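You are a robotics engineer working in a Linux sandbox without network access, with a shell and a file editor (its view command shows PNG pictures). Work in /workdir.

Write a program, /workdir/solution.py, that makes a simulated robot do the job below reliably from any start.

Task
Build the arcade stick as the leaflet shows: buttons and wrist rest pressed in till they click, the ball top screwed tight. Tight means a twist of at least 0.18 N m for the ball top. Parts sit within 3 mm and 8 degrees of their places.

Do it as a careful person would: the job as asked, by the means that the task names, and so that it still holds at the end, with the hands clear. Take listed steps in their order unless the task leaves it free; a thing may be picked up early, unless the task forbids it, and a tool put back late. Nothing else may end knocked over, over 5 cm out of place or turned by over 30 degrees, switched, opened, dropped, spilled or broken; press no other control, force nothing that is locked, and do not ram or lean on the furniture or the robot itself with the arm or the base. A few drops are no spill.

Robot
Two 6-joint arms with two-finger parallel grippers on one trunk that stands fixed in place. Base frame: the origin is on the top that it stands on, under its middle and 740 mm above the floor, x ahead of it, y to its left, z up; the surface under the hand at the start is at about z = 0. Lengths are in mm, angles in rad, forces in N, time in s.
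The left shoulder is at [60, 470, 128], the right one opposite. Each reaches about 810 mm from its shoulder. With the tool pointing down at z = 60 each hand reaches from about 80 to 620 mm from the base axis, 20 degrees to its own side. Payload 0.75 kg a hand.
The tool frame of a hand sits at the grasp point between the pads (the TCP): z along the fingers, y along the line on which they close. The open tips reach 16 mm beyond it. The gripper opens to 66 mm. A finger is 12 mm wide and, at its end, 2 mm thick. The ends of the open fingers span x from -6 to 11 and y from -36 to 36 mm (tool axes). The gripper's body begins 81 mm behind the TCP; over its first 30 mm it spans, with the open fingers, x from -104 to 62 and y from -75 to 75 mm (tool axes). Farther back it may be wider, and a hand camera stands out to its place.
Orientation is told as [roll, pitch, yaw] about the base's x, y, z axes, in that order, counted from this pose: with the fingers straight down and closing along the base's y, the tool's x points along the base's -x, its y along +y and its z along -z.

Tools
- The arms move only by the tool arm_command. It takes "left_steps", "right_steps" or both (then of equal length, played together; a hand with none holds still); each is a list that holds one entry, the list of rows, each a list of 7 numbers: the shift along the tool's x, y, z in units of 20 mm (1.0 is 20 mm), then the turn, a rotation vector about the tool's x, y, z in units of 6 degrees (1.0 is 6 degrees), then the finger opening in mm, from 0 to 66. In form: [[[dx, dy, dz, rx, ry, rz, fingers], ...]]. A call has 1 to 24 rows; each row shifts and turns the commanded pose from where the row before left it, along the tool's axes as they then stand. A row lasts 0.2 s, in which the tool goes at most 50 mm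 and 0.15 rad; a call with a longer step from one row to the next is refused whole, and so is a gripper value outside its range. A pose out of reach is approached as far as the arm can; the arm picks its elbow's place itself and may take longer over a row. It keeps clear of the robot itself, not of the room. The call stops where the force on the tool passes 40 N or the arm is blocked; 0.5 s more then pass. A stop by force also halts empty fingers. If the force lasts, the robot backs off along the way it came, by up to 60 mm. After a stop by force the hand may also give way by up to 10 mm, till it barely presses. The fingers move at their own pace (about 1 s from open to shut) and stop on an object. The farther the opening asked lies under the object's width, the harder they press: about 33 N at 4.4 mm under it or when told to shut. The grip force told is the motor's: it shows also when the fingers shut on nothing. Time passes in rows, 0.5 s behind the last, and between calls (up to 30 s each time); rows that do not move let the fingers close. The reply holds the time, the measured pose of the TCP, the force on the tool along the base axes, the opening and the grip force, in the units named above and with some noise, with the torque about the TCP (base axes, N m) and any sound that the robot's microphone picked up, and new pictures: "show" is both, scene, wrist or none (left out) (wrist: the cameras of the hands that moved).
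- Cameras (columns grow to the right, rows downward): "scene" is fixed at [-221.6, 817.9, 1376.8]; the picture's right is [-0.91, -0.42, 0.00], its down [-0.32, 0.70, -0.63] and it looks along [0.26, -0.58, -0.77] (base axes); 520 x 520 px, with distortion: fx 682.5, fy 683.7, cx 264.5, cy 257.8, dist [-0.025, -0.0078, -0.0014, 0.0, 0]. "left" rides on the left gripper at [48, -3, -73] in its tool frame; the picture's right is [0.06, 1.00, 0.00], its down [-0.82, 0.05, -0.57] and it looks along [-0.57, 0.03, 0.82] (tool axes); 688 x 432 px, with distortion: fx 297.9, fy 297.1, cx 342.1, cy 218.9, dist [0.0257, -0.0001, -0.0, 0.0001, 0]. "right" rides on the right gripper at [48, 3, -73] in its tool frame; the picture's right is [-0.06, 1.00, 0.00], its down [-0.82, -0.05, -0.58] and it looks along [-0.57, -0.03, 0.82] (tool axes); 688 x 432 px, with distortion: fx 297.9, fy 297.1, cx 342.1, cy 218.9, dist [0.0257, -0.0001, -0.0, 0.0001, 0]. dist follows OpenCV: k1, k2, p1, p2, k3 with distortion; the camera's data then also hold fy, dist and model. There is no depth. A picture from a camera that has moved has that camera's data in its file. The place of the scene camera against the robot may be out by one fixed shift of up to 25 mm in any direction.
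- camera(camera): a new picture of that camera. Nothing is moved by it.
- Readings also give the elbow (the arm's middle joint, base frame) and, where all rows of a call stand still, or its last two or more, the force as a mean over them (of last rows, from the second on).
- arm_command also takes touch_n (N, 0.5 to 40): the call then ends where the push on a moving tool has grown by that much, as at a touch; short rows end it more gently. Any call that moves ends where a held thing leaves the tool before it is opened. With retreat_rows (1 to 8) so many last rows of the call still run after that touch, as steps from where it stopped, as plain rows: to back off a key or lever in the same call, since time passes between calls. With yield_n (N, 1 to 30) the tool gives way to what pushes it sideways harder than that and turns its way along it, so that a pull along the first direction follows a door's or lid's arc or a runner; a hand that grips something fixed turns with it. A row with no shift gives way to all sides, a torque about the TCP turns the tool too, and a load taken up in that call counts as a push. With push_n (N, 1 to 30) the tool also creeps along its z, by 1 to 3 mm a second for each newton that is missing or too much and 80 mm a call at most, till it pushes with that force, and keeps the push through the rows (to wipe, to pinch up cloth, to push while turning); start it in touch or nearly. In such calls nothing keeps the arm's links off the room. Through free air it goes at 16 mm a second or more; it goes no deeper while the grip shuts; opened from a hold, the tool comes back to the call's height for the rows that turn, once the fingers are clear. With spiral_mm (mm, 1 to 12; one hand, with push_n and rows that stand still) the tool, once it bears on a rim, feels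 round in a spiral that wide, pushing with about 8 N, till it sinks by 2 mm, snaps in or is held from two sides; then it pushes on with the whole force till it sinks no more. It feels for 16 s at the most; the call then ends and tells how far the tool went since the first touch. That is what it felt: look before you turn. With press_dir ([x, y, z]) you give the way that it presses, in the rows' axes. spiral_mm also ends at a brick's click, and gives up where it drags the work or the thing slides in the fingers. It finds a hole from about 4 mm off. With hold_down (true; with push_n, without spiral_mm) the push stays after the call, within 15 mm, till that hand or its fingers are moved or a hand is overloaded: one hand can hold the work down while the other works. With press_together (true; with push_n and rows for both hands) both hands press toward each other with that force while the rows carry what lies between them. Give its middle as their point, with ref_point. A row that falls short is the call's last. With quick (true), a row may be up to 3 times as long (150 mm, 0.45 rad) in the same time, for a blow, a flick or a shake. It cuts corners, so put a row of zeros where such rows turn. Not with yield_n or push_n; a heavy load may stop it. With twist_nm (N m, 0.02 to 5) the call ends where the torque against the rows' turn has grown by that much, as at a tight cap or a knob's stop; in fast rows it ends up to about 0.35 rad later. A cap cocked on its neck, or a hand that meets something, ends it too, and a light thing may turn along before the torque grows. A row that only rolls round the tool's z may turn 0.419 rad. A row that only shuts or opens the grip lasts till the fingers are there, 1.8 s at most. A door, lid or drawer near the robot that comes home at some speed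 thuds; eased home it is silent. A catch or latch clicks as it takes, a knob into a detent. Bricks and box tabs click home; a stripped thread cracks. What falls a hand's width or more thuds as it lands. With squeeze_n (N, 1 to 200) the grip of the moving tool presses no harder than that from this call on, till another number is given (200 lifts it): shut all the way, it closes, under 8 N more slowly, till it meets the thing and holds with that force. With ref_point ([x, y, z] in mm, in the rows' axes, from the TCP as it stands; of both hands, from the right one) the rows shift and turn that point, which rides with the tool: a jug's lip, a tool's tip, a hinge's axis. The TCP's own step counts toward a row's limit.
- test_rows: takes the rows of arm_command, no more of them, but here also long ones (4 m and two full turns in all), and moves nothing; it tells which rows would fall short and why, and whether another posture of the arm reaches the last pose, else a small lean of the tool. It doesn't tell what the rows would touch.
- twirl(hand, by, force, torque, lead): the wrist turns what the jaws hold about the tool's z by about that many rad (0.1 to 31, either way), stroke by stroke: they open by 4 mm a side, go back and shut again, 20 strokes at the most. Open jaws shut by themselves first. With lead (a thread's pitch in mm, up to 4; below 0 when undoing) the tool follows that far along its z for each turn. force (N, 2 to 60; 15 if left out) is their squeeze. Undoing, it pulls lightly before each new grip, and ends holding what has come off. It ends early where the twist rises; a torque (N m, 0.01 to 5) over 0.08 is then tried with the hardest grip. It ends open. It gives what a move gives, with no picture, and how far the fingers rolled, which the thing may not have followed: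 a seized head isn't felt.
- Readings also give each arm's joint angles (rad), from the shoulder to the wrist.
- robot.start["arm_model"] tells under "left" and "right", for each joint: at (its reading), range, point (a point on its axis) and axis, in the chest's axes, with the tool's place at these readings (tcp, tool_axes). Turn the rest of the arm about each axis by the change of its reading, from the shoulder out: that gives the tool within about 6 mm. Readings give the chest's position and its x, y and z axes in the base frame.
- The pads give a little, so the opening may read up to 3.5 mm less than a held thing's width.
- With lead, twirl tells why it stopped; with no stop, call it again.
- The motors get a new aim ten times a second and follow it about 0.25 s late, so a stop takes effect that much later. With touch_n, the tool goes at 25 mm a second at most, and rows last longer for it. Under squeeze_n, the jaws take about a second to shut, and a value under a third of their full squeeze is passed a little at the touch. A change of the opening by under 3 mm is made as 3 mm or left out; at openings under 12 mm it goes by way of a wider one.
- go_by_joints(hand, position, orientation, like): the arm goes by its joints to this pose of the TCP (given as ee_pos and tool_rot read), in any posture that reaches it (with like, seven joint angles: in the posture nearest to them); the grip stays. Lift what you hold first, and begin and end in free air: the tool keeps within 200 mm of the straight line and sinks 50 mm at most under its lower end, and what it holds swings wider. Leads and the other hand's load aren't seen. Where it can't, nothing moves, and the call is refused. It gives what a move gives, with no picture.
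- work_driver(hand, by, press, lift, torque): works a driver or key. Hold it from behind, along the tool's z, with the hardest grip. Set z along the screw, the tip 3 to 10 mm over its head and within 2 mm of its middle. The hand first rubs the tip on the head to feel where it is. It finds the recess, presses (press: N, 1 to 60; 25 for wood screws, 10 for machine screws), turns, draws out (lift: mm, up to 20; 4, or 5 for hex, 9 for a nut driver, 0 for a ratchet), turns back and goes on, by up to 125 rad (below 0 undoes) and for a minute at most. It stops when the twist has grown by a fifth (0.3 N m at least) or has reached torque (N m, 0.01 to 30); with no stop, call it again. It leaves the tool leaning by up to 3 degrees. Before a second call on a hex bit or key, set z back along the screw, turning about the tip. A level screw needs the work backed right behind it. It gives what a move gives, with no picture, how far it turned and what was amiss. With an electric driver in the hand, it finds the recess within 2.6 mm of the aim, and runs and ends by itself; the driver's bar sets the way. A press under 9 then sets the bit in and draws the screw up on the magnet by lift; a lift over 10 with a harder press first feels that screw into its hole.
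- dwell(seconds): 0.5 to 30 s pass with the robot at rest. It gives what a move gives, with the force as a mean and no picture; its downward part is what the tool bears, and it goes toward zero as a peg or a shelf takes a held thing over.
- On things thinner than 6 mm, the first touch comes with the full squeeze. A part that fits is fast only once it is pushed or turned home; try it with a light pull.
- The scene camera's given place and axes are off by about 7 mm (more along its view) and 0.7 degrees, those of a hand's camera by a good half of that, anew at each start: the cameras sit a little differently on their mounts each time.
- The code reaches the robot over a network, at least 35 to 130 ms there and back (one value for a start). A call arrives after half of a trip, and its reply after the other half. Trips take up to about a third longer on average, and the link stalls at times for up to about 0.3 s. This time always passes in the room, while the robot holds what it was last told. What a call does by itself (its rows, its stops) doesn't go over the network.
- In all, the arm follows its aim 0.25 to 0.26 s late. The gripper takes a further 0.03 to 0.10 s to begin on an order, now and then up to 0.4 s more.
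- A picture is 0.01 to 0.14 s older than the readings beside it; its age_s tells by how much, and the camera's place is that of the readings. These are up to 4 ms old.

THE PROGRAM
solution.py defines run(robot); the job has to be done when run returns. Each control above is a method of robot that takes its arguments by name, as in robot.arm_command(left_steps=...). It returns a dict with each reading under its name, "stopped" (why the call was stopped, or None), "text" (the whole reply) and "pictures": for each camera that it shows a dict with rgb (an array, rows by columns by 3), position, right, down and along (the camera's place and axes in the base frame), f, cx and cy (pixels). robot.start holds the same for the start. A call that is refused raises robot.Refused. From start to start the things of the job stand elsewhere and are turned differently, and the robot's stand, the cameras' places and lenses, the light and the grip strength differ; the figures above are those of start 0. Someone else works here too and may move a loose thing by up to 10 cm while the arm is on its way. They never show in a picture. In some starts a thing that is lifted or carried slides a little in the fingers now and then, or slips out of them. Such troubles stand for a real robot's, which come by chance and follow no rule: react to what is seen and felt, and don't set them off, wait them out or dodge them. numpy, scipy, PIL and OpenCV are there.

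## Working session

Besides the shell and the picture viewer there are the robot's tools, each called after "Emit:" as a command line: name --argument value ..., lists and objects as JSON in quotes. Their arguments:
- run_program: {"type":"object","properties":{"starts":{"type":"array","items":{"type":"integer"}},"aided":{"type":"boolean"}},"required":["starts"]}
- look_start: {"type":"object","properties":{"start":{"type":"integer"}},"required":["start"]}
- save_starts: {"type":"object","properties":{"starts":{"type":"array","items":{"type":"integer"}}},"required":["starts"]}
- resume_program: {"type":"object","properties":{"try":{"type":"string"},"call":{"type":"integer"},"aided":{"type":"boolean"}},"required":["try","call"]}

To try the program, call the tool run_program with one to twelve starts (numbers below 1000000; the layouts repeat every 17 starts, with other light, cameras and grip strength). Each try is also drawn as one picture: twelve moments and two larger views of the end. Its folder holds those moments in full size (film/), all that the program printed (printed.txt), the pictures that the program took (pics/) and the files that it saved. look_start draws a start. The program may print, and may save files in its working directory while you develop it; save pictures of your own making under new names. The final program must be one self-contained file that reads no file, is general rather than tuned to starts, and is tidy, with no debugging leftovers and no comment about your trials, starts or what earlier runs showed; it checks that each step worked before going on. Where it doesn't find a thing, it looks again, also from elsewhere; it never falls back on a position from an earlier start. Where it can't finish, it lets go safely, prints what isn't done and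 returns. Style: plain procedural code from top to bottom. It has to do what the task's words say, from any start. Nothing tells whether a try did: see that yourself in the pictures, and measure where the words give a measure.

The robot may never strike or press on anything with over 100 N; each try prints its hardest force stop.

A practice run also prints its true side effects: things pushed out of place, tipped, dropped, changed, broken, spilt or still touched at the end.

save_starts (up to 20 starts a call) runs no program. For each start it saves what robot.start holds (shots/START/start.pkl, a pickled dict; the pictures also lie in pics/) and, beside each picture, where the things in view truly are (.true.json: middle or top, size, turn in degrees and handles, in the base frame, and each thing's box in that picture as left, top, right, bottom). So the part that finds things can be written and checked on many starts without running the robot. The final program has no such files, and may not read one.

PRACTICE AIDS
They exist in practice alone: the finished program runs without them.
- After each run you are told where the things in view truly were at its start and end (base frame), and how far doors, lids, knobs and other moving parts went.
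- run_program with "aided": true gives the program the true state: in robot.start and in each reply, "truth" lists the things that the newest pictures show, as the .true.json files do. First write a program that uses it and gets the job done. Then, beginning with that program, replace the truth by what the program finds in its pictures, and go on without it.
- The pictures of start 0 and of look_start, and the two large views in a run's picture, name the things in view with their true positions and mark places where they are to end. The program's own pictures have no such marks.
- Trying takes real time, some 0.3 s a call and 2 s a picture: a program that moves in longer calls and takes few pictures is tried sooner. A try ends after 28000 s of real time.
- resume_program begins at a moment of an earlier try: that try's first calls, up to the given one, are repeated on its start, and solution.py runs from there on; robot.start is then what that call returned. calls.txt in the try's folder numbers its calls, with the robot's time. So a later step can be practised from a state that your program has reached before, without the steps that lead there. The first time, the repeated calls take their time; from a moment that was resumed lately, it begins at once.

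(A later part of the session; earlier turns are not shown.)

Emit:
run_program --starts '[236,237,238,239]'

```text
start 236: the program ran to its end; ended at 856 s after 576 calls; force stops 0; side effects: none; picture: runs/065_start236/film.png
truly, at the start (base frame, mm): arcade stick case middle [302.0, -168.0, 44.0], turned -92.0 degrees; lever sleeve middle [180.0, -285.0, 13.0], turned -26.0 degrees; dust disc middle [320.0, -347.0, 28.0], turned -90.0 degrees; arcade button middle [225.0, 29.0, 12.0], turned -170.0 degrees; arcade button middle [304.0, 10.0, 12.0], turned 177.0 degrees; arcade button middle [363.0, 66.0, 12.0], turned 36.0 degrees; arcade button middle [466.0, 166.0, 12.0], turned 62.0 degrees; arcade button middle [101.0, 39.0, 12.0], turned 141.0 degrees; arcade button middle [162.0, 136.0, 12.0], turned 89.0 degrees; menu button middle [135.0, -67.0, 12.0], turned 64.0 degrees; menu button middle [245.0, 104.0, 12.0], turned -174.0 degrees; wrist rest middle [461.0, -96.0, 8.0], turned -103.0 degrees; ball top middle [368.0, -411.0, 16.0], turned -115.0 degrees; peg holder middle [320.0, -347.0, 17.0], turned -90.0 degrees; solid state drive middle [325.0, 232.0, 54.0], turned -90.0 degrees; solid state drive middle [325.0, 275.0, 54.0], turned -90.0 degrees
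truly, at the end (base frame, mm): arcade stick case middle [300.0, -169.0, 44.0], turned -91.0 degrees; lever sleeve middle [309.0, -91.0, 63.0], turned -160.0 degrees; dust disc middle [310.0, -91.0, 51.0], turned -107.0 degrees; arcade button middle [316.0, -189.0, 46.0], turned 177.0 degrees; arcade button middle [330.0, -223.0, 46.0], turned -168.0 degrees; arcade button middle [278.0, -182.0, 46.0], turned -23.0 degrees; arcade button middle [329.0, -260.0, 46.0], turned 125.0 degrees; arcade button middle [292.0, -218.0, 46.0], turned -144.0 degrees; arcade button middle [291.0, -255.0, 46.0], turned 133.0 degrees; menu button middle [368.0, -125.0, 46.0], turned -153.0 degrees; menu button middle [368.0, -162.0, 46.0], turned -126.0 degrees; wrist rest middle [234.0, -168.0, 54.0], turned -91.0 degrees; ball top middle [309.0, -91.0, 93.0], turned 177.0 degrees; memory bar middle [285.0, 405.0, 31.0], turned -90.0 degrees; memory bar middle [285.0, 365.0, 31.0], turned -90.0 degrees; thumb nut middle [277.0, 318.0, 29.0], turned -90.0 degrees
The arcade stick is built. The ball top is tight at 0.32 N m.

start 237: the program ran to its end; ended at 958 s after 628 calls; force stops 0; side effects: none; picture: runs/065_start237/film.png
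truly, at the start (base frame, mm): arcade stick case middle [290.0, -158.0, 44.0], turned -98.0 degrees; lever sleeve middle [154.0, -142.0, 13.0], turned -138.0 degrees; dust disc middle [386.0, -357.0, 28.0], turned -85.0 degrees; arcade button middle [471.0, 142.0, 12.0], turned 27.0 degrees; arcade button middle [133.0, -51.0, 12.0], turned -72.0 degrees; arcade button middle [445.0, 3.0, 12.0], turned -107.0 degrees; arcade button middle [344.0, 119.0, 12.0], turned 172.0 degrees; arcade button middle [112.0, 104.0, 12.0], turned -119.0 degrees; arcade button middle [183.0, 155.0, 12.0], turned -66.0 degrees; menu button middle [245.0, 101.0, 12.0], turned 110.0 degrees; menu button middle [148.0, 15.0, 12.0], turned 127.0 degrees; wrist rest middle [483.0, -202.0, 8.0], turned -91.0 degrees; ball top middle [162.0, -338.0, 16.0], turned -154.0 degrees; peg holder middle [386.0, -357.0, 17.0], turned -85.0 degrees; solid state drive middle [325.0, 232.0, 54.0], turned -90.0 degrees; solid state drive middle [325.0, 275.0, 54.0], turned -90.0 degrees
truly, at the end (base frame, mm): arcade stick case middle [287.0, -160.0, 44.0], turned -97.0 degrees; lever sleeve middle [304.0, -84.0, 63.0], turned -91.0 degrees; dust disc middle [304.0, -84.0, 51.0], turned -21.0 degrees; arcade button middle [301.0, -182.0, 46.0], turned 101.0 degrees; arcade button middle [311.0, -217.0, 46.0], turned -71.0 degrees; arcade button middle [264.0, -172.0, 46.0], turned -132.0 degrees; arcade button middle [307.0, -254.0, 46.0], turned -173.0 degrees; arcade button middle [274.0, -208.0, 46.0], turned -72.0 degrees; arcade button middle [270.0, -245.0, 46.0], turned -20.0 degrees; menu button middle [359.0, -123.0, 46.0], turned 94.0 degrees; menu button middle [355.0, -160.0,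 46.0], turned 139.0 degrees; wrist rest middle [222.0, -153.0, 54.0], turned -96.0 degrees; ball top middle [304.0, -84.0, 93.0], turned -131.0 degrees; memory bar middle [285.0, 405.0, 31.0], turned -90.0 degrees; memory bar middle [285.0, 365.0, 31.0], turned -90.0 degrees; thumb nut middle [277.0, 318.0, 29.0], turned -90.0 degrees
The arcade stick is built. The ball top is tight at 0.40 N m.

start 238: the program ran to its end; ended at 831 s after 570 calls; force stops 0; side effects: none; picture: runs/065_start238/film.png
truly, at the start (base frame, mm): arcade stick case middle [154.0, -208.0, 44.0], turned -175.0 degrees; lever sleeve middle [217.0, -345.0, 13.0], turned -124.0 degrees; dust disc middle [227.0, -411.0, 28.0], turned -95.0 degrees; arcade button middle [237.0, 27.0, 12.0], turned -152.0 degrees; arcade button middle [96.0, 42.0, 12.0], turned 152.0 degrees; arcade button middle [99.0, -18.0, 12.0], turned 147.0 degrees; arcade button middle [232.0, -61.0, 12.0], turned 74.0 degrees; arcade button middle [471.0, 121.0, 12.0], turned 149.0 degrees; arcade button middle [419.0, 34.0, 12.0], turned 85.0 degrees; menu button middle [164.0, 101.0, 12.0], turned 168.0 degrees; menu button middle [321.0, 58.0, 12.0], turned 38.0 degrees; wrist rest middle [369.0, -233.0, 8.0], turned -88.0 degrees; ball top middle [341.0, -110.0, 16.0], turned 38.0 degrees; solid state drive middle [275.0, 182.0, 54.0], turned -90.0 degrees; solid state drive middle [275.0, 225.0, 54.0], turned -90.0 degrees; twin-fan graphics card middle [396.0, 268.0, 62.0], turned -90.0 degrees
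truly, at the end (base frame, mm): arcade stick case middle [154.0, -210.0, 44.0], turned -176.0 degrees; lever sleeve middle [233.0, -213.0, 63.0], turned -139.0 degrees; dust disc middle [233.0, -213.0, 51.0], turned 36.0 degrees; arcade button middle [105.0, -206.0, 46.0], turned -142.0 degrees; arcade button middle [68.0, -208.0, 46.0], turned 166.0 degrees; arcade button middle [139.0, -189.0, 46.0], turned -96.0 degrees; arcade button middle [65.0, -246.0, 46.0], turned 16.0 degrees; arcade button middle [135.0, -228.0, 46.0], turned 86.0 degrees; arcade button middle [102.0, -244.0, 46.0], turned 56.0 degrees; menu button middle [204.0, -274.0, 46.0], turned 154.0 degrees; menu button middle [167.0, -277.0, 46.0], turned 21.0 degrees; wrist rest middle [150.0, -145.0, 54.0], turned -176.0 degrees; ball top middle [233.0, -213.0, 93.0], turned 120.0 degrees; memory bar middle [235.0, 315.0, 31.0], turned -90.0 degrees; peg holder middle [226.0, -411.0, 17.0], turned -95.0 degrees; twin-fan graphics card middle [396.0, 268.0, 62.0], turned -90.0 degrees
The arcade stick is built. The ball top is tight at 0.28 N m.

start 239: the program ran to its end; ended at 1030 s after 678 calls; force stops 0; side effects: none; picture: runs/065_start239/film.png
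truly, at the start (base frame, mm): arcade stick case middle [267.0, -155.0, 44.0], turned -89.0 degrees; lever sleeve middle [319.0, -327.0, 13.0], turned 133.0 degrees; dust disc middle [294.0, -390.0, 28.0], turned -62.0 degrees; arcade button middle [128.0, 25.0, 12.0], turned 14.0 degrees; arcade button middle [416.0, 53.0, 12.0], turned -150.0 degrees; arcade button middle [369.0, 115.0, 12.0], turned 174.0 degrees; arcade button middle [203.0, 22.0, 12.0], turned 77.0 degrees; arcade button middle [307.0, 172.0, 12.0], turned 129.0 degrees; arcade button middle [272.0, 44.0, 12.0], turned 30.0 degrees; menu button middle [148.0, 138.0, 12.0], turned -100.0 degrees; menu button middle [470.0, 142.0, 12.0], turned -42.0 degrees; wrist rest middle [439.0, -151.0, 8.0], turned -103.0 degrees; ball top middle [449.0, -297.0, 16.0], turned -145.0 degrees; solid state drive middle [325.0, 232.0, 54.0], turned -90.0 degrees; solid state drive middle [325.0, 275.0, 54.0], turned -90.0 degrees; processor middle [240.0, 255.0, 28.0], turned -90.0 degrees
truly, at the end (base frame, mm): arcade stick case middle [267.0, -156.0, 44.0], turned -89.0 degrees; lever sleeve middle [274.0, -78.0, 63.0], turned -106.0 degrees; dust disc middle [274.0, -78.0, 51.0], turned -29.0 degrees; arcade button middle [260.0, -205.0, 46.0], turned 74.0 degrees; arcade button middle [260.0, -242.0, 46.0], turned -92.0 degrees; arcade button middle [298.0, -246.0, 46.0], turned -169.0 degrees; arcade button middle [245.0, -170.0, 46.0], turned -11.0 degrees; arcade button middle [283.0, -175.0, 46.0], turned -82.0 degrees; arcade button middle [298.0, -209.0, 46.0], turned 43.0 degrees; menu button middle [333.0, -110.0, 46.0], turned -132.0 degrees; menu button middle [334.0, -147.0, 46.0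], turned 125.0 degrees; wrist rest middle [201.0, -157.0, 54.0], turned -89.0 degrees; ball top middle [274.0, -77.0, 93.0], turned 165.0 degrees; memory bar middle [285.0, 405.0, 31.0], turned -90.0 degrees; memory bar middle [285.0, 365.0, 31.0], turned -90.0 degrees; thumb nut middle [277.0, 318.0, 29.0], turned -90.0 degrees
The arcade stick is built. The ball top is tight at 0.30 N m.
```

Emit:
run_program --starts '[240,241,242,243]'

```text
start 240: the program ran to its end; ended at 962 s after 630 calls; force stops 0; side effects: none; picture: runs/066_start240/film.png
truly, at the start (base frame, mm): arcade stick case middle [324.0, -161.0, 44.0], turned -91.0 degrees; lever sleeve middle [193.0, -248.0, 13.0], turned 47.0 degrees; dust disc middle [324.0, -351.0, 28.0], turned -91.0 degrees; arcade button middle [222.0, 73.0, 12.0], turned -41.0 degrees; arcade button middle [81.0, -49.0, 12.0], turned -127.0 degrees; arcade button middle [135.0, -150.0, 12.0], turned -141.0 degrees; arcade button middle [150.0, 45.0, 12.0], turned -85.0 degrees; arcade button middle [458.0, -5.0, 12.0], turned 169.0 degrees; menu button middle [300.0, 119.0, 12.0], turned 104.0 degrees; menu button middle [379.0, 67.0, 12.0], turned -59.0 degrees; wrist rest middle [473.0, -162.0, 8.0], turned -95.0 degrees; ball top middle [439.0, -202.0, 17.0], turned -34.0 degrees; peg holder middle [324.0, -351.0, 17.0], turned -91.0 degrees; solid state drive middle [325.0, 232.0, 54.0], turned -90.0 degrees; leaflet middle [613.0, -222.0, 133.0], turned -89.0 degrees; solid state drive middle [325.0, 275.0, 54.0], turned -90.0 degrees
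truly, at the end (base frame, mm): arcade stick case middle [323.0, -162.0, 44.0], turned -91.0 degrees; lever sleeve middle [333.0, -84.0, 63.0], turned 77.0 degrees; dust disc middle [333.0, -83.0, 51.0], turned -74.0 degrees; arcade button middle [339.0, -182.0, 46.0], turned -130.0 degrees; arcade button middle [352.0, -216.0, 46.0], turned 124.0 degrees; arcade button middle [351.0, -253.0, 46.0], turned -55.0 degrees; arcade button middle [301.0, -175.0, 46.0], turned -63.0 degrees; arcade button middle [314.0, -210.0, 46.0], turned -114.0 degrees; arcade button middle [314.0, -247.0, 46.0], turned -115.0 degrees; menu button middle [391.0, -118.0, 46.0], turned 94.0 degrees; menu button middle [390.0, -155.0, 46.0], turned 0.0 degrees; wrist rest middle [257.0, -160.0, 54.0], turned -91.0 degrees; ball top middle [332.0, -84.0, 93.0], turned 153.0 degrees; thumb nut middle [277.0, 318.0, 29.0], turned -90.0 degrees; solid state drive middle [325.0, 275.0, 54.0], turned -90.0 degrees; thumb nut middle [230.0, 318.0, 29.0], turned -90.0 degrees
The arcade stick is built. The ball top is tight at 0.33 N m.

start 241: the program ran to its end; ended at 893 s after 606 calls; force stops 0; side effects: none; picture: runs/066_start241/film.png
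truly, at the start (base frame, mm): arcade stick case middle [310.0, -150.0, 44.0], turned -90.0 degrees; lever sleeve middle [488.0, -171.0, 13.0], turned 124.0 degrees; dust disc middle [312.0, -372.0, 28.0], turned -110.0 degrees; arcade button middle [448.0, 20.0, 12.0], turned -73.0 degrees; arcade button middle [154.0, -133.0, 12.0], turned -10.0 degrees; arcade button middle [160.0, -19.0, 12.0], turned -60.0 degrees; arcade button middle [346.0, 40.0, 12.0], turned -177.0 degrees; arcade button middle [295.0, 115.0, 12.0], turned 42.0 degrees; arcade button middle [377.0, 109.0, 12.0], turned 118.0 degrees; menu button middle [439.0, -54.0, 12.0], turned 1.0 degrees; menu button middle [146.0, 138.0, 12.0], turned -163.0 degrees; wrist rest middle [459.0, -252.0, 8.0], turned -95.0 degrees; ball top middle [433.0, -196.0, 17.0], turned -111.0 degrees; solid state drive middle [325.0, 232.0, 54.0], turned -90.0 degrees; solid state drive middle [325.0, 275.0, 54.0], turned -90.0 degrees; processor middle [240.0, 255.0, 28.0], turned -90.0 degrees
truly, at the end (base frame, mm): arcade stick case middle [308.0, -150.0, 44.0], turned -89.0 degrees; dust disc middle [315.0, -72.0, 51.0], turned -151.0 degrees; arcade button middle [301.0, -199.0, 46.0], turned 20.0 degrees; arcade button middle [302.0, -236.0, 46.0], turned -10.0 degrees; arcade button middle [340.0, -241.0, 46.0], turned -14.0 degrees; arcade button middle [287.0, -164.0, 46.0], turned 137.0 degrees; arcade button middle [325.0, -170.0, 46.0], turned 29.0 degrees; arcade button middle [339.0, -204.0, 46.0], turned 132.0 degrees; menu button middle [375.0, -104.0, 46.0], turned 60.0 degrees; menu button middle [375.0, -141.0, 46.0], turned -116.0 degrees; wrist rest middle [242.0, -151.0, 54.0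], turned -89.0 degrees; ball top middle [315.0, -72.0, 93.0], turned -59.0 degrees; solid state drive middle [325.0, 275.0, 54.0], turned -90.0 degrees; peg holder middle [310.0, -373.0, 17.0], turned -110.0 degrees; solid state drive middle [325.0, 232.0, 54.0], turned -90.0 degrees; twin-fan graphics card middle [446.0, 318.0, 62.0], turned -90.0 degrees
The arcade stick is built. The ball top is tight at 0.32 N m.

start 242: the program ran to its end; ended at 902 s after 599 calls; force stops 0; side effects: none; picture: runs/066_start242/film.png
truly, at the start (base frame, mm): arcade stick case middle [317.0, -266.0, 44.0], turned -92.0 degrees; lever sleeve middle [196.0, -401.0, 13.0], turned 48.0 degrees; dust disc middle [388.0, -479.0, 28.0], turned -72.0 degrees; arcade button middle [333.0, 55.0, 12.0], turned -52.0 degrees; arcade button middle [341.0, -94.0, 12.0], turned -123.0 degrees; arcade button middle [452.0, 61.0, 12.0], turned 76.0 degrees; arcade button middle [450.0, -36.0, 12.0], turned -77.0 degrees; arcade button middle [204.0, 5.0, 12.0], turned -142.0 degrees; arcade button middle [139.0, -319.0, 12.0], turned 33.0 degrees; menu button middle [264.0, -10.0, 12.0], turned 109.0 degrees; wrist rest middle [471.0, -201.0, 8.0], turned -93.0 degrees; ball top middle [163.0, -250.0, 16.0], turned -135.0 degrees; open computer frame middle [320.0, 495.0, 17.0], turned -90.0 degrees; leaflet middle [639.0, 495.0, 133.0], turned -90.0 degrees; peg holder middle [388.0, -479.0, 17.0], turned -72.0 degrees; memory bar middle [285.0, 305.0, 31.0], turned -90.0 degrees
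truly, at the end (base frame, mm): arcade stick case middle [318.0, -296.0, 44.0], turned -91.0 degrees; lever sleeve middle [328.0, -218.0, 63.0], turned 95.0 degrees; dust disc middle [328.0, -218.0, 51.0], turned -103.0 degrees; arcade button middle [334.0, -316.0, 46.0], turned -94.0 degrees; arcade button middle [347.0, -350.0, 46.0], turned -92.0 degrees; arcade button middle [296.0, -310.0, 46.0], turned 46.0 degrees; arcade button middle [347.0, -387.0, 46.0], turned -48.0 degrees; arcade button middle [309.0, -345.0, 46.0], turned -153.0 degrees; arcade button middle [309.0, -382.0, 46.0], turned 77.0 degrees; menu button middle [386.0, -252.0, 46.0], turned 142.0 degrees; menu button middle [385.0, -289.0, 46.0], turned -158.0 degrees; wrist rest middle [252.0, -295.0, 54.0], turned -91.0 degrees; ball top middle [327.0, -218.0, 93.0], turned 133.0 degrees; memory bar middle [285.0, 305.0, 31.0], turned -90.0 degrees; peg holder middle [385.0, -479.0, 17.0], turned -72.0 degrees; memory bar middle [285.0, 265.0, 31.0], turned -90.0 degrees
The views of the case do not agree; looking again.
The arcade stick is built. The ball top is tight at 0.27 N m.

start 243: the program ran to its end; ended at 1382 s after 800 calls; force stops 0; side effects: none; picture: runs/066_start243/film.png
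truly, at the start (base frame, mm): arcade stick case middle [208.0, -194.0, 44.0], turned -170.0 degrees; lever sleeve middle [450.0, -146.0, 13.0], turned 126.0 degrees; dust disc middle [291.0, -387.0, 28.0], turned -93.0 degrees; arcade button middle [206.0, 116.0, 12.0], turned -7.0 degrees; arcade button middle [353.0, 62.0, 12.0], turned -24.0 degrees; arcade button middle [395.0, -206.0, 12.0], turned 156.0 degrees; arcade button middle [464.0, 90.0, 12.0], turned -9.0 degrees; arcade button middle [242.0, 21.0, 12.0], turned -110.0 degrees; menu button middle [306.0, 131.0, 12.0], turned -117.0 degrees; menu button middle [348.0, -49.0, 12.0], turned -121.0 degrees; wrist rest middle [487.0, -127.0, 8.0], turned -91.0 degrees; ball top middle [337.0, -478.0, 17.0], turned -13.0 degrees; solid state drive middle [325.0, 232.0, 54.0], turned -90.0 degrees; peg holder middle [292.0, -387.0, 17.0], turned -93.0 degrees; solid state drive middle [325.0, 275.0, 54.0], turned -90.0 degrees; processor middle [240.0, 255.0, 28.0], turned -90.0 degrees
truly, at the end (base frame, mm): arcade stick case middle [207.0, -197.0, 44.0], turned -171.0 degrees; lever sleeve middle [286.0, -192.0, 63.0], turned 96.0 degrees; dust disc middle [285.0, -192.0, 51.0], turned -55.0 degrees; arcade button middle [158.0, -197.0, 46.0], turned -51.0 degrees; arcade button middle [121.0, -202.0, 46.0], turned -53.0 degrees; arcade button middle [122.0, -241.0, 46.0], turned 143.0 degrees; arcade button middle [190.0, -177.0, 46.0], turned 23.0 degrees; arcade button middle [190.0, -216.0, 46.0], turned 114.0 degrees; arcade button middle [159.0, -235.0, 46.0], turned -125.0 degrees; menu button middle [262.0, -256.0, 46.0], turned -119.0 degrees; menu button middle [226.0, -262.0, 46.0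], turned -151.0 degrees; wrist rest middle [197.0, -132.0, 54.0], turned 9.0 degrees; ball top middle [286.0, -192.0, 93.0], turned -173.0 degrees; memory bar middle [285.0, 405.0, 31.0], turned -90.0 degrees; memory bar middle [285.0, 365.0, 31.0], turned -90.0 degrees; thumb nut middle [277.0, 318.0, 29.0], turned -90.0 degrees
The arcade stick is built. The ball top is tight at 0.42 N m.
```

```bash
cd /workdir && sed -n 1330,1800p solution.py
```

```text
        views.append(look(arm))
    return views


def match_case(arms, views, case):
    """Matches the case's edges in the views, the surest first, calibrating as it goes."""
    for view in sorted(views, key=lambda view: np.linalg.norm(project(view, case[:3, 3]) - (344, 170))):
        if view.get("tried") or not inside(np.ones((432, 688), bool), project(view, case[:3, 3]))[0]:
            continue
        fit, view["tried"] = seek_case(view, case), True
        if fit is not None:
            view["edges"] = fit[1]
            if not any("edges" in other for other in views if other is not view):
                case = flat_pose(fit[0][0, 3], fit[0][1, 3], CASE_TOP, yaw_of(fit[0]))
            case = calibrate(arms, views, case)
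    return case


def survey(right, left):
    """Looks the table over with both hands and calibrates them; gives the views and the case's pose."""
    for arm in (right, left):
        renew_aim(arm)
    park(left)
    for _ in range(4):
        views, case = [], None
        for arm in (right, left):
            arm["offsets"] = np.zeros(6)
            own = sweep(arm)
            calibrate_mount(arm, own)
            balance_colours(arm, own)
            case = guess_case(own) if case is None else case
            own += look_at_case(arm, case, 3)
            park(arm)
            calibrate_mount(arm, own)
            views += own
            case = match_case([right] if arm is right else [right, left], views, case)
        # A last look with the first hand shows whether the case stood still throughout.
        views += look_at_case(right, case, 1)
        views[-1]["fingers"] = find_finger_edges(views[-1], 2)
        case = match_case([right, left], views, case)
        matched = [view for view in views if "edges" in view]
        if ("edges" in views[-1] and all(sum(view["arm"] is arm for view in matched) > 1 for arm in (right, left))
                and all(np.mean(misses(view, view["edges"], frame=case) ** 2) < 3.5 for view in matched)):
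            return views, case
        print("The views of the case do not agree; looking again.")
    raise Unfinished("the case was not found")


def look_down_at(world, arm, spot, count):
    """Views of a spot from above, with the hand turned another way for each."""
    options, views, yaws = [], [], []
    for yaw, pitch, distance in product(YAWS[::2], (0.5, 0.25, 0.0, -0.3), (230, 300)):
        goal = facing(arm, spot, tool_axes(yaw, pitch), distance)
        cost = ease(arm, goal)
        if cost is not None:
            options.append((cost + 6 * (0.5 - pitch), yaw, goal))
    maps = map_heights(world)
    for _, yaw, goal in sorted(options, key=lambda option: option[0]):
        if (len(views) < count and all(abs(wrapped(yaw - other)) > 0.9 for other in yaws)
                and room_for(maps[-1:], carry(goal, hand_points(OPEN)) - 15 * UP) and travel(world, arm, goal)):
            yaws.append(yaw)
            views.append(look(arm))
    return views


def follow_case(world, views):
    """Keeps track of the case in views that should show it; tells whether one of them did."""
    points = carry(world["case"], case_edges()[0])
    views = [view for view in views if inside(clear_of_fingers(view), project(view, points)).mean() > 0.4]
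    for anew in (False, True):
        guess = guess_case(views) if anew and views else world["case"]
        for view in views:
            fit = seek_case(view, guess, world["parts"])
            if fit is not None:
                if np.abs(carry(fit[0], BOX_CORNERS) - carry(world["case"], BOX_CORNERS))[:, :2].max() > 5:
                    world["case"] = flat_pose(fit[0][0, 3], fit[0][1, 3], CASE_TOP, yaw_of(fit[0]))
                return True
    return False


def make_way(world, arm):
    """Parks the other arm."""
    other = world["left"] if arm is world["right"] else world["right"]
    goal = pose(PARKING[other["name"]], tool_axes(0.0))
    if np.linalg.norm((tool_pose(other) - goal)[:3, 3]) > 20 and not travel(world, other, goal):
        park(other)


def look_all_over(world, variation):
    """Finds the case and the loose parts afresh with both hands; tells whether the case was seen."""
    views = []
    for arm in (world["left"], world["right"]):
        make_way(world, arm)
        arm["grip"] = OPEN
        views += sweep(arm, variation)
    seen = follow_case(world, views[::-1])
    world["board"] = find_board(world, views)
    loose = [part for part in world["parts"] if not part["built"]]
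    for part in loose:
        part["frame"], part["blocked"] = None, []
    find_parts(world, views, loose)
    return seen


def find_case_again(world):
    """Looks for a case that is no longer where it was."""
    if not any(look_all_over(world, variation) for variation in VARIATIONS):
        raise Unfinished("the case was not found again")
    world["case lost"] = False


def look_at_spots(world, part, spots, count):
    """Looks for a part from above each of the spots."""
    views = []
    for spot in spots:
        arm = world["right"] if spot[1] < 60 - 0.35 * spot[0] else world["left"]
        make_way(world, arm)
        arm["grip"] = OPEN
        views += look_down_at(world, arm, spot, count)
    follow_case(world, views)
    find_parts(world, views, [part])


def search(world, part):
    """Looks for a part round where it was last seen, then all over the table, close by the case and from elsewhere."""
    if "last seen" in part:
        look_at_spots(world, part, [part["last seen"]], 2)
    for variation in VARIATIONS:
        if part["frame"] is None:
            look_all_over(world, variation)
        if part["frame"] is None:
            ways = spokes(4) @ turn(0.5 * variation * UP).T
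            look_at_spots(world, part, carry(world["case"], ways * (170, 130, 0)) * (1, 1, 0), 2)
    if part["frame"] is None:
        raise Unfinished(f"the {part['name']} was not found")


# ---------------------------------------------------------------- taking parts and setting them down

# For each kind: the point on its axis that is gripped, where that point lies in the tool frame,
# and how far the hand may lean when it builds the part in.
GRIPS = {
    "arcade button": (5.0, (3.0, 0, 10.5), 0.46),
    "menu button": (5.0, (3.0, 0, 10.5), 0.46),
    "wrist rest": (2.7, (3.0, 0, 11.5), 0.05),
    "sleeve": (7.0, (3.0, 0, 10.0), 0.2),
    "dust disc": (0.0, (3.0, 0, 11.5), 0.2),
    "ball top": (0.0, (1.8, 0, 3.5), 0.07),
}
YAWS = np.radians(np.arange(-180, 180, 15))
PITCHES = (0.0, -0.15, 0.15, -0.3, 0.3, -0.45, 0.45, -0.6, 0.6, -0.75, 0.75)
# The most that a part may lean in the fingers and still be stood up when it is set down.
RIGHTABLE = 1.0
HOVER = 45.0
# Where the closed fingers end, in the tool frame.
CLOSED_TIPS = np.array([3.3, 0.0, 15.8])
# What it costs to have room for only so many of the margins.
CRAMPED = (np.inf, 12, 6, 3, 1.5, 0.5, 0)


def is_endwise(kind, hold):
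    """Whether a part is held by its ends."""
    return kind != "ball top" and abs(hold[1, 2]) > 0.7


def toward_hand(kind, frame, axes):
    """A part's pose, told end for end where it is the same both ways and its top points away from the hand."""
    flip = kind in ("sleeve", "dust disc") and frame[:3, 2] @ axes[:, 2] > 0
    return frame @ np.diag([-1.0, 1, -1, 1]) if flip else frame


def grasp_pose(kind, frame, axes):
    """The tool's pose, with these axes, that grips a resting part."""
    along, point, _ = GRIPS[kind]
    along *= not is_endwise(kind, axes.T @ frame[:3, :3])
    tool = pose(carry(toward_hand(kind, frame, axes), along * UP) - axes @ point, axes)
    floor = carry(frame, CLOUDS[kind])[:, 2].min()
    if kind == "dust disc":
        floor = -np.inf if abs(floor - PEG_SHOULDER) < 4 or floor > CASE_TOP + 15 else floor - 1.3
    elif floor > CASE_TOP - 20:
        floor = max(floor, CASE_TOP)
    return shifted(tool, max(floor + 1.0 - carry(tool, [TIP_FRONT, TIP_REAR])[:, 2].min(), 0) * UP)


def breadth(kind, hold):
    """How wide a part is between the fingers."""
    return np.ptp(CLOUDS[kind] @ hold[1, :3])


def backed(tool, distance):
    """A tool's pose drawn back along its fingers."""
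    return tool @ pose(-distance * UP)


def lean_of(hold):
    """The hand's pitch at which the part that it holds is upright."""
    return np.arctan2(hold[0, 2], -hold[2, 2])


def upright_axes(hold, yaw):
    """The tool's axes, at a yaw, at which the part that it holds is upright."""
    return turn(yaw * UP) @ turn_onto(TOOL_DOWN @ hold[:3, 2], UP) @ TOOL_DOWN


def can_build(world, arm, kind, hold, allowance=0.0):
    """Whether a part can be built in as this hand holds it."""
    return arm is world["right"] and angle_between(hold[:3, 2], -UP) < GRIPS[kind][2] + allowance


def ease(arm, tool):
    """A cost for the wrist's turn from the middle of its range and for stretching; None out of reach."""
    joints = posture(arm, tool)
    return None if joints is None else 0.25 * joints[5] ** 2 + 3 * max(0.6 - joints[2], 0)


def plan_grasp(world, part):
    """The best grasp of a part: the arm, the tool's axes and the opening; None if there is none."""
    kind, frame, maps, best = part["kind"], part["frame"], map_heights(world, part), (130, None)
    way = frame[:3, 0] if kind == "wrist rest" else frame[:3, 2]
    quarters = (0, 2) if kind in ("wrist rest", "ball top") else range(4)
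    yaws = YAWS if np.hypot(*way[:2]) < 0.04 else np.arctan2(way[1], way[0]) + np.pi / 2 * np.array(quarters)
    pitches = PITCHES[:3] if kind == "wrist rest" else PITCHES
    for arm, yaw, pitch in product((world["right"], world["left"]), yaws, pitches):
        axes = tool_axes(yaw, pitch)
        tool = grasp_pose(kind, frame, axes)
        costs = [ease(arm, place) for place in (tool, backed(tool, HOVER))]
        if None in costs:
            continue
        hold = inverse(tool) @ toward_hand(kind, frame, axes)
        failures = sum(np.abs(tool - other).max() < 12 and angle_between(axes[:, 0], other[:3, 0]) < 0.6
                       for other in part["blocked"])
        cost = max(costs) + 4 * abs(pitch) + 8 * failures
        if not can_build(world, arm, kind, hold):
            lean = abs(lean_of(hold))
            cost += 35 if is_endwise(kind, hold) else 5 + 8 * max(lean - 0.7, 0) + 10 * (lean > RIGHTABLE)
        for gap in (20, 14, 9):
            opening = breadth(kind, hold) + gap
            points = np.vstack([carry(backed(tool, back), hand_points(wide))
                                for back, wide in ((0, opening), (HOVER / 2, opening), (HOVER, OPEN))])
            # Where no grasp has room by the map, the one that lacks the least is felt for.
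            room = room_for(maps, points)
            total = cost + 0.1 * (20 - gap) + (CRAMPED[room] if room else 45 - 2 * clearance(maps[0], points))
            if total < best[0]:
                best = (total, (arm, axes, opening))
    return best[1]


def hand_view(view):
    """A view with its camera told in the tool frame."""
    return dict(view, camera=view["mount"], blocks=(), held=True)


def measure_hold(view, part):
    """Where a part sits in the fingers, from a view of that hand and where it sat before; None if it is not seen."""
    kind, best = part["kind"], (0.45, None)
    slack = {"wrist rest": (5, 0.3, 2, 0, 2, 1), "ball top": (5, 0.5, 2, 0, 0, 0)}.get(kind, (5, 0.5, 2, 0, 4, 0))
    for shift in ((0, 0, 0), (0, 0, 4), (4, 0, 0), (-4, 0, 0)):
        guess = shifted(part["hold"], shift)
        fitted, ((fit, shown),) = fit_part([hand_view(view)], part, guess, slack, (12, 8, 5, 3, 2))
        if fit / (shown + 3) > best[0] + 0.03:
            best = (fit / (shown + 3), fitted)
        if best[0] > 0.75:
            break
    return best[1]


def see_part(world, view, part):
    """A resting part's pose as a close view shows it, or None where it is not about where it was."""
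    mark_blocks(world, [view])
    kind, before, best = part["kind"], part["frame"], (0.0, None)
    for floor in floors_under(world, part, before):
        frame = pose(lying(kind, before[:3, 3], floor, before[:3, 2])[:3, 3], before[:3, :3])
        frame = fit_part([view], part, frame, (10, 10, 0, 0, 0, 10 * has_heading(kind, frame)), (24, 16, 10, 6))[0]
        mark, frame = judge([view], part, frame)
        mark -= 0.3 if np.linalg.norm((frame - before)[:2, 3]) < 3 else 0.55
        if mark > best[0]:
            best = (mark, frame)
    return best[1]


def ball_turn(view, before, frame):
    """The ball's axes from the hole that a view shows, or else from how far it has rolled off its side."""
    hole = find_hole(view, frame[:3, 3])[1]
    if hole is not None:
        return turn_onto(UP, -hole)
    return turn(np.cross(UP, (frame - before)[:3, 3]) / BALL * (before[2, 2] < 0.95)) @ before[:3, :3]


def look_closely(world, arm, part, axes):
    """A resting part's pose as the hand sees it from just above its grasp, or None."""
    tool = grasp_pose(part["kind"], part["frame"], axes)
    for aside in (40, 20, 0) if part["kind"] == "sleeve" and part["frame"][2, 2] > 0.7 else (0, 30):
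        if travel(world, arm, backed(tool, HOVER) @ pose((aside, 0, 0))):
            view = look(arm)
            frame = see_part(world, view, part)
            if frame is not None and part["kind"] == "ball top":
                return pose(frame[:3, 3], ball_turn(view, part["frame"], frame))
            if frame is not None:
                return frame
    part["blocked"].append(tool)
    return None


def still_holds(arm, part):
    """Whether a part is still between the fingers; if not, notes where it was lost and opens them."""
    if part["hold"] is None:
        return False
    width = breadth(part["kind"], part["hold"])
    if arm["width"] < 0.55 * width or "left the tool" in (arm["reply"]["stopped"] or ""):
        print(f"The {part['name']} slipped out of the fingers.")
        part["hold"], part["last seen"] = None, tool_pose(arm)[:3, 3] * (1, 1, 0)
        set_grip(arm, width + 9)
    return part["hold"] is not None


def pick(world, arm, part, axes, opening):
    """Looks at a part from close by, takes it and lifts it; tells whether the hand has it."""
    kind, before, arm["grip"] = part["kind"], part["frame"], OPEN
    part["last seen"], part["frame"] = before[:3, 3], look_closely(world, arm, part, axes)
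    frame = part["frame"]
    if frame is None:
        return False
    if np.linalg.norm((frame - before)[:3, 3]) > 9 or angle_between(frame[:3, 2], before[:3, 2]) > 0.35:
        # It is not as the grasp was planned for.
        return False
    if has_heading(kind, frame):
        axes = frame[:3, :3] @ before[:3, :3].T @ axes
    tool, arm["grip"] = grasp_pose(kind, frame, axes), opening
    if posture(arm, tool) is None:
        return False
    near = move(arm, backed(tool, HOVER - 5), 15) and move(arm, backed(tool, 7), 5, touch_n=12)
    if near and settle(arm, tool, 0.9, 4):
        set_grip(arm, 0)
        hold = inverse(tool_pose(arm)) @ toward_hand(kind, frame, axes)
        if -6 < arm["width"] - breadth(kind, hold) < 2.5:
            part["hold"], part["frame"] = shifted(hold, (0, -hold[1, 3], 0)), None
            withdraw(arm, 30 * UP)
            return still_holds(arm, part)
        set_grip(arm, opening)
    part["blocked"].append(tool)
    withdraw(arm, HOVER * -axes[:, 2])
    return False


def drag_clear(world, arm, part, axes):
    """Drags the wrist rest aside by its pad if the fingers have no room round it; tells whether that was needed."""
    frame, maps, points = part["frame"], map_heights(world, part), hand_points(2 * REST_HALF[1] + 9)
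    tool = grasp_pose(part["kind"], frame, axes)
    rooms = {aside: room_for(maps[:4], carry(tool @ pose((0, aside, 0)), points)) for aside in (0, 20, -20, 35, -35)}
    aside = max(rooms, key=rooms.get)
    if rooms[0] > 1 or aside == 0 or frame[2, 3] > CASE_TOP:
        return False
    on_pad, arm["grip"] = pose(carry(frame, REST_HALF[2] * UP) - axes @ CLOSED_TIPS, axes), 0.0
    if travel(world, arm, shifted(on_pad, HOVER * UP)) and move(arm, shifted(on_pad, 6 * UP), 5, touch_n=12):
        lower(arm, on_pad, 3.5, -6.5)
        push_along(arm, [(0, aside / 12)] * 16, push_n=5)
    withdraw(arm, HOVER * UP)
    part["last seen"], part["frame"] = frame[:3, 3], None
    return True


def fetch(world, part):
    """Takes a part with the hand that suits it; gives that arm, or None."""
    if part["frame"] is None:
        return None
    grasp = plan_grasp(world, part)
    if grasp is None:
        part["last seen"], part["frame"] = part["frame"][:3, 3], None
        return None
    arm, axes, opening = grasp
    make_way(world, arm)
    if part is world["rest"] and drag_clear(world, arm, part, axes):
        return None
    return arm if pick(world, arm, part, axes, opening) else None


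def resting_axes(kind, hold, yaw):
    """The tool's axes, at a yaw, that stand a held part up, or else lay it as a step toward that."""
    lean, most = lean_of(hold), max(PITCHES)
    if is_endwise(kind, hold):
        return tool_axes(yaw)
    if abs(lean) < most and abs(hold[1, 2]) < 0.3:
        return upright_axes(hold, yaw)
    if kind != "ball top" and abs(lean) > RIGHTABLE:
        lean -= np.sign(lean) * np.pi / 2
    return tool_axes(yaw, np.clip(lean, -most, most))


def can_go_on(world, part, frame):
    """Whether a part that is left at this pose stands upright or can be turned farther that way by its next grasp."""
    tilt = angle_between(toward_hand(part["kind"], frame, TOOL_DOWN)[:3, 2], UP)
    if tilt < 0.4:
        return True
    grasp = plan_grasp(world, dict(part, frame=frame, blocked=[]))
    if grasp is None:
        return False
    hold = grasp[1].T @ toward_hand(part["kind"], frame, grasp[1])[:3, :3]
    return not is_endwise(part["kind"], hold) and abs(lean_of(hold)) < max(tilt - 0.55, 0.2)


def plan_setting(world, arm, part):
    """The tool's pose that rests its part on a free patch of the table within the right hand's reach."""
    kind, hold, maps, options = part["kind"], part["hold"], map_heights(world, part), []
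    free, clear_of_tall = (cv2.distanceTransform(np.uint8(maps[0] <= height), cv2.DIST_L2, 5) * MAP_CELL
                           for height in (0, 30))
    cost = (np.linalg.norm(MAP_SPOTS - tool_pose(arm)[:3, 3], axis=2) / 100
            - np.minimum(free, 80) / 10 - np.minimum(clear_of_tall, 130) / 20)[::8, ::8].ravel()
    spots, hand = MAP_SPOTS[::8, ::8].reshape(-1, 3), hand_points(arm["width"] + 20)
    usable = (free[::8, ::8].ravel() > 22) & (spots[:, 0] > 130) & (spots[:, 1] > -440)
    for one, reach in ((world["right"], 520), (arm, 560)):
        away = np.linalg.norm((spots - one["points"][1])[:, :2], axis=1)
        usable &= (away < reach) & (away > 230)
    for index, yaw in product(np.flatnonzero(usable)[np.argsort(cost[usable])][:80], YAWS[::2]):
        axes = resting_axes(kind, hold, yaw)
        frame = lying(kind, spots[index], 0.3, axes @ hold[:3, 2])
        tool = pose(frame[:3, 3] - axes @ hold[:3, 3], axes)
        tool = shifted(tool, max(0.5 - carry(tool, hand[hand[:, 2] > 0])[:, 2].min(), 0) * UP)
        total = cost[index] + CRAMPED[room_for(maps, carry(tool, np.vstack([hand, hand - HOVER * UP])))]
        if kind == "wrist rest":
            total += CRAMPED[room_for(maps, carry(tool @ hold, hull(kind)) + UP)]
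        costs = [ease(arm, place) for place in (tool, shifted(tool, 30 * UP))] if total < np.inf else [None]
        if None not in costs:
            options.append((total + max(costs), tool))
    tools = [tool for _, tool in sorted(options, key=lambda option: option[0])]
    return next((tool for tool in tools[:60] if can_go_on(world, part, tool @ hold)), tools[0] if tools else None)


def set_down(world, arm, part):
    """Rests a held part on the table, as nearly upright as the hand can, and lets go."""
    kind, seen = part["kind"], measure_hold(look(arm), part)
    part["hold"] = part["hold"] if seen is None else seen
    tool = plan_setting(world, arm, part)
    if tool is None or not travel(world, arm, shifted(tool, 25 * UP), part):
        return
    if move(arm, shifted(tool, 5 * UP), 5, touch_n=10):
        lower(arm, tool, 2.5, 0.0)
    if still_holds(arm, part):
        frame = tool_pose(arm) @ part["hold"]
        if kind != "ball top" and frame[2, 2] > 0.9:
            frame[:3, :3] = turn_onto(frame[:3, 2], UP) @ frame[:3, :3]
        part["frame"], part["hold"], part["blocked"] = frame, None, []
        set_grip(arm, arm["width"] + 5)
    set_grip(arm, arm["grip"] + 12)
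    withdraw(arm, HOVER * -tool[:3, 2])


def put_away(world, arm, part):
    """Frees a hand of the part that it may still hold."""
    for _ in range(3):
        if still_holds(arm, part):
            set_down(world, arm, part)
    if part["hold"] is not None:
        raise Unfinished(f"the {part['name']} could not be set down")


# ---------------------------------------------------------------- the ball's hole

# Where the right hand holds the ball out, and how the left hand is turned to look at it.
SHOWING = pose((330, 0, 260), tool_axes(np.radians(60), -1.0))
PEERING = tool_axes(np.radians(-120), -1.0)


def find_hole(view, centre):
    """How clearly a view shows the ball's hole, a dark spot with red all round it, and its direction or None."""
    red, green, _ = colours(view).transpose(2, 0, 1) + 6
    toward = turn_onto(UP, unit(view["camera"][:3, 3] - centre))
    grid = np.radians(np.array(list(product(np.arange(-66, 67, 1.5), repeat=2))))
    grid = grid[np.hypot(*grid.T) < np.radians(66)]
    frames = toward @ Rotation.from_rotvec(np.column_stack([grid, np.zeros(len(grid))])).as_matrix()

    def ring(image, radius):
```

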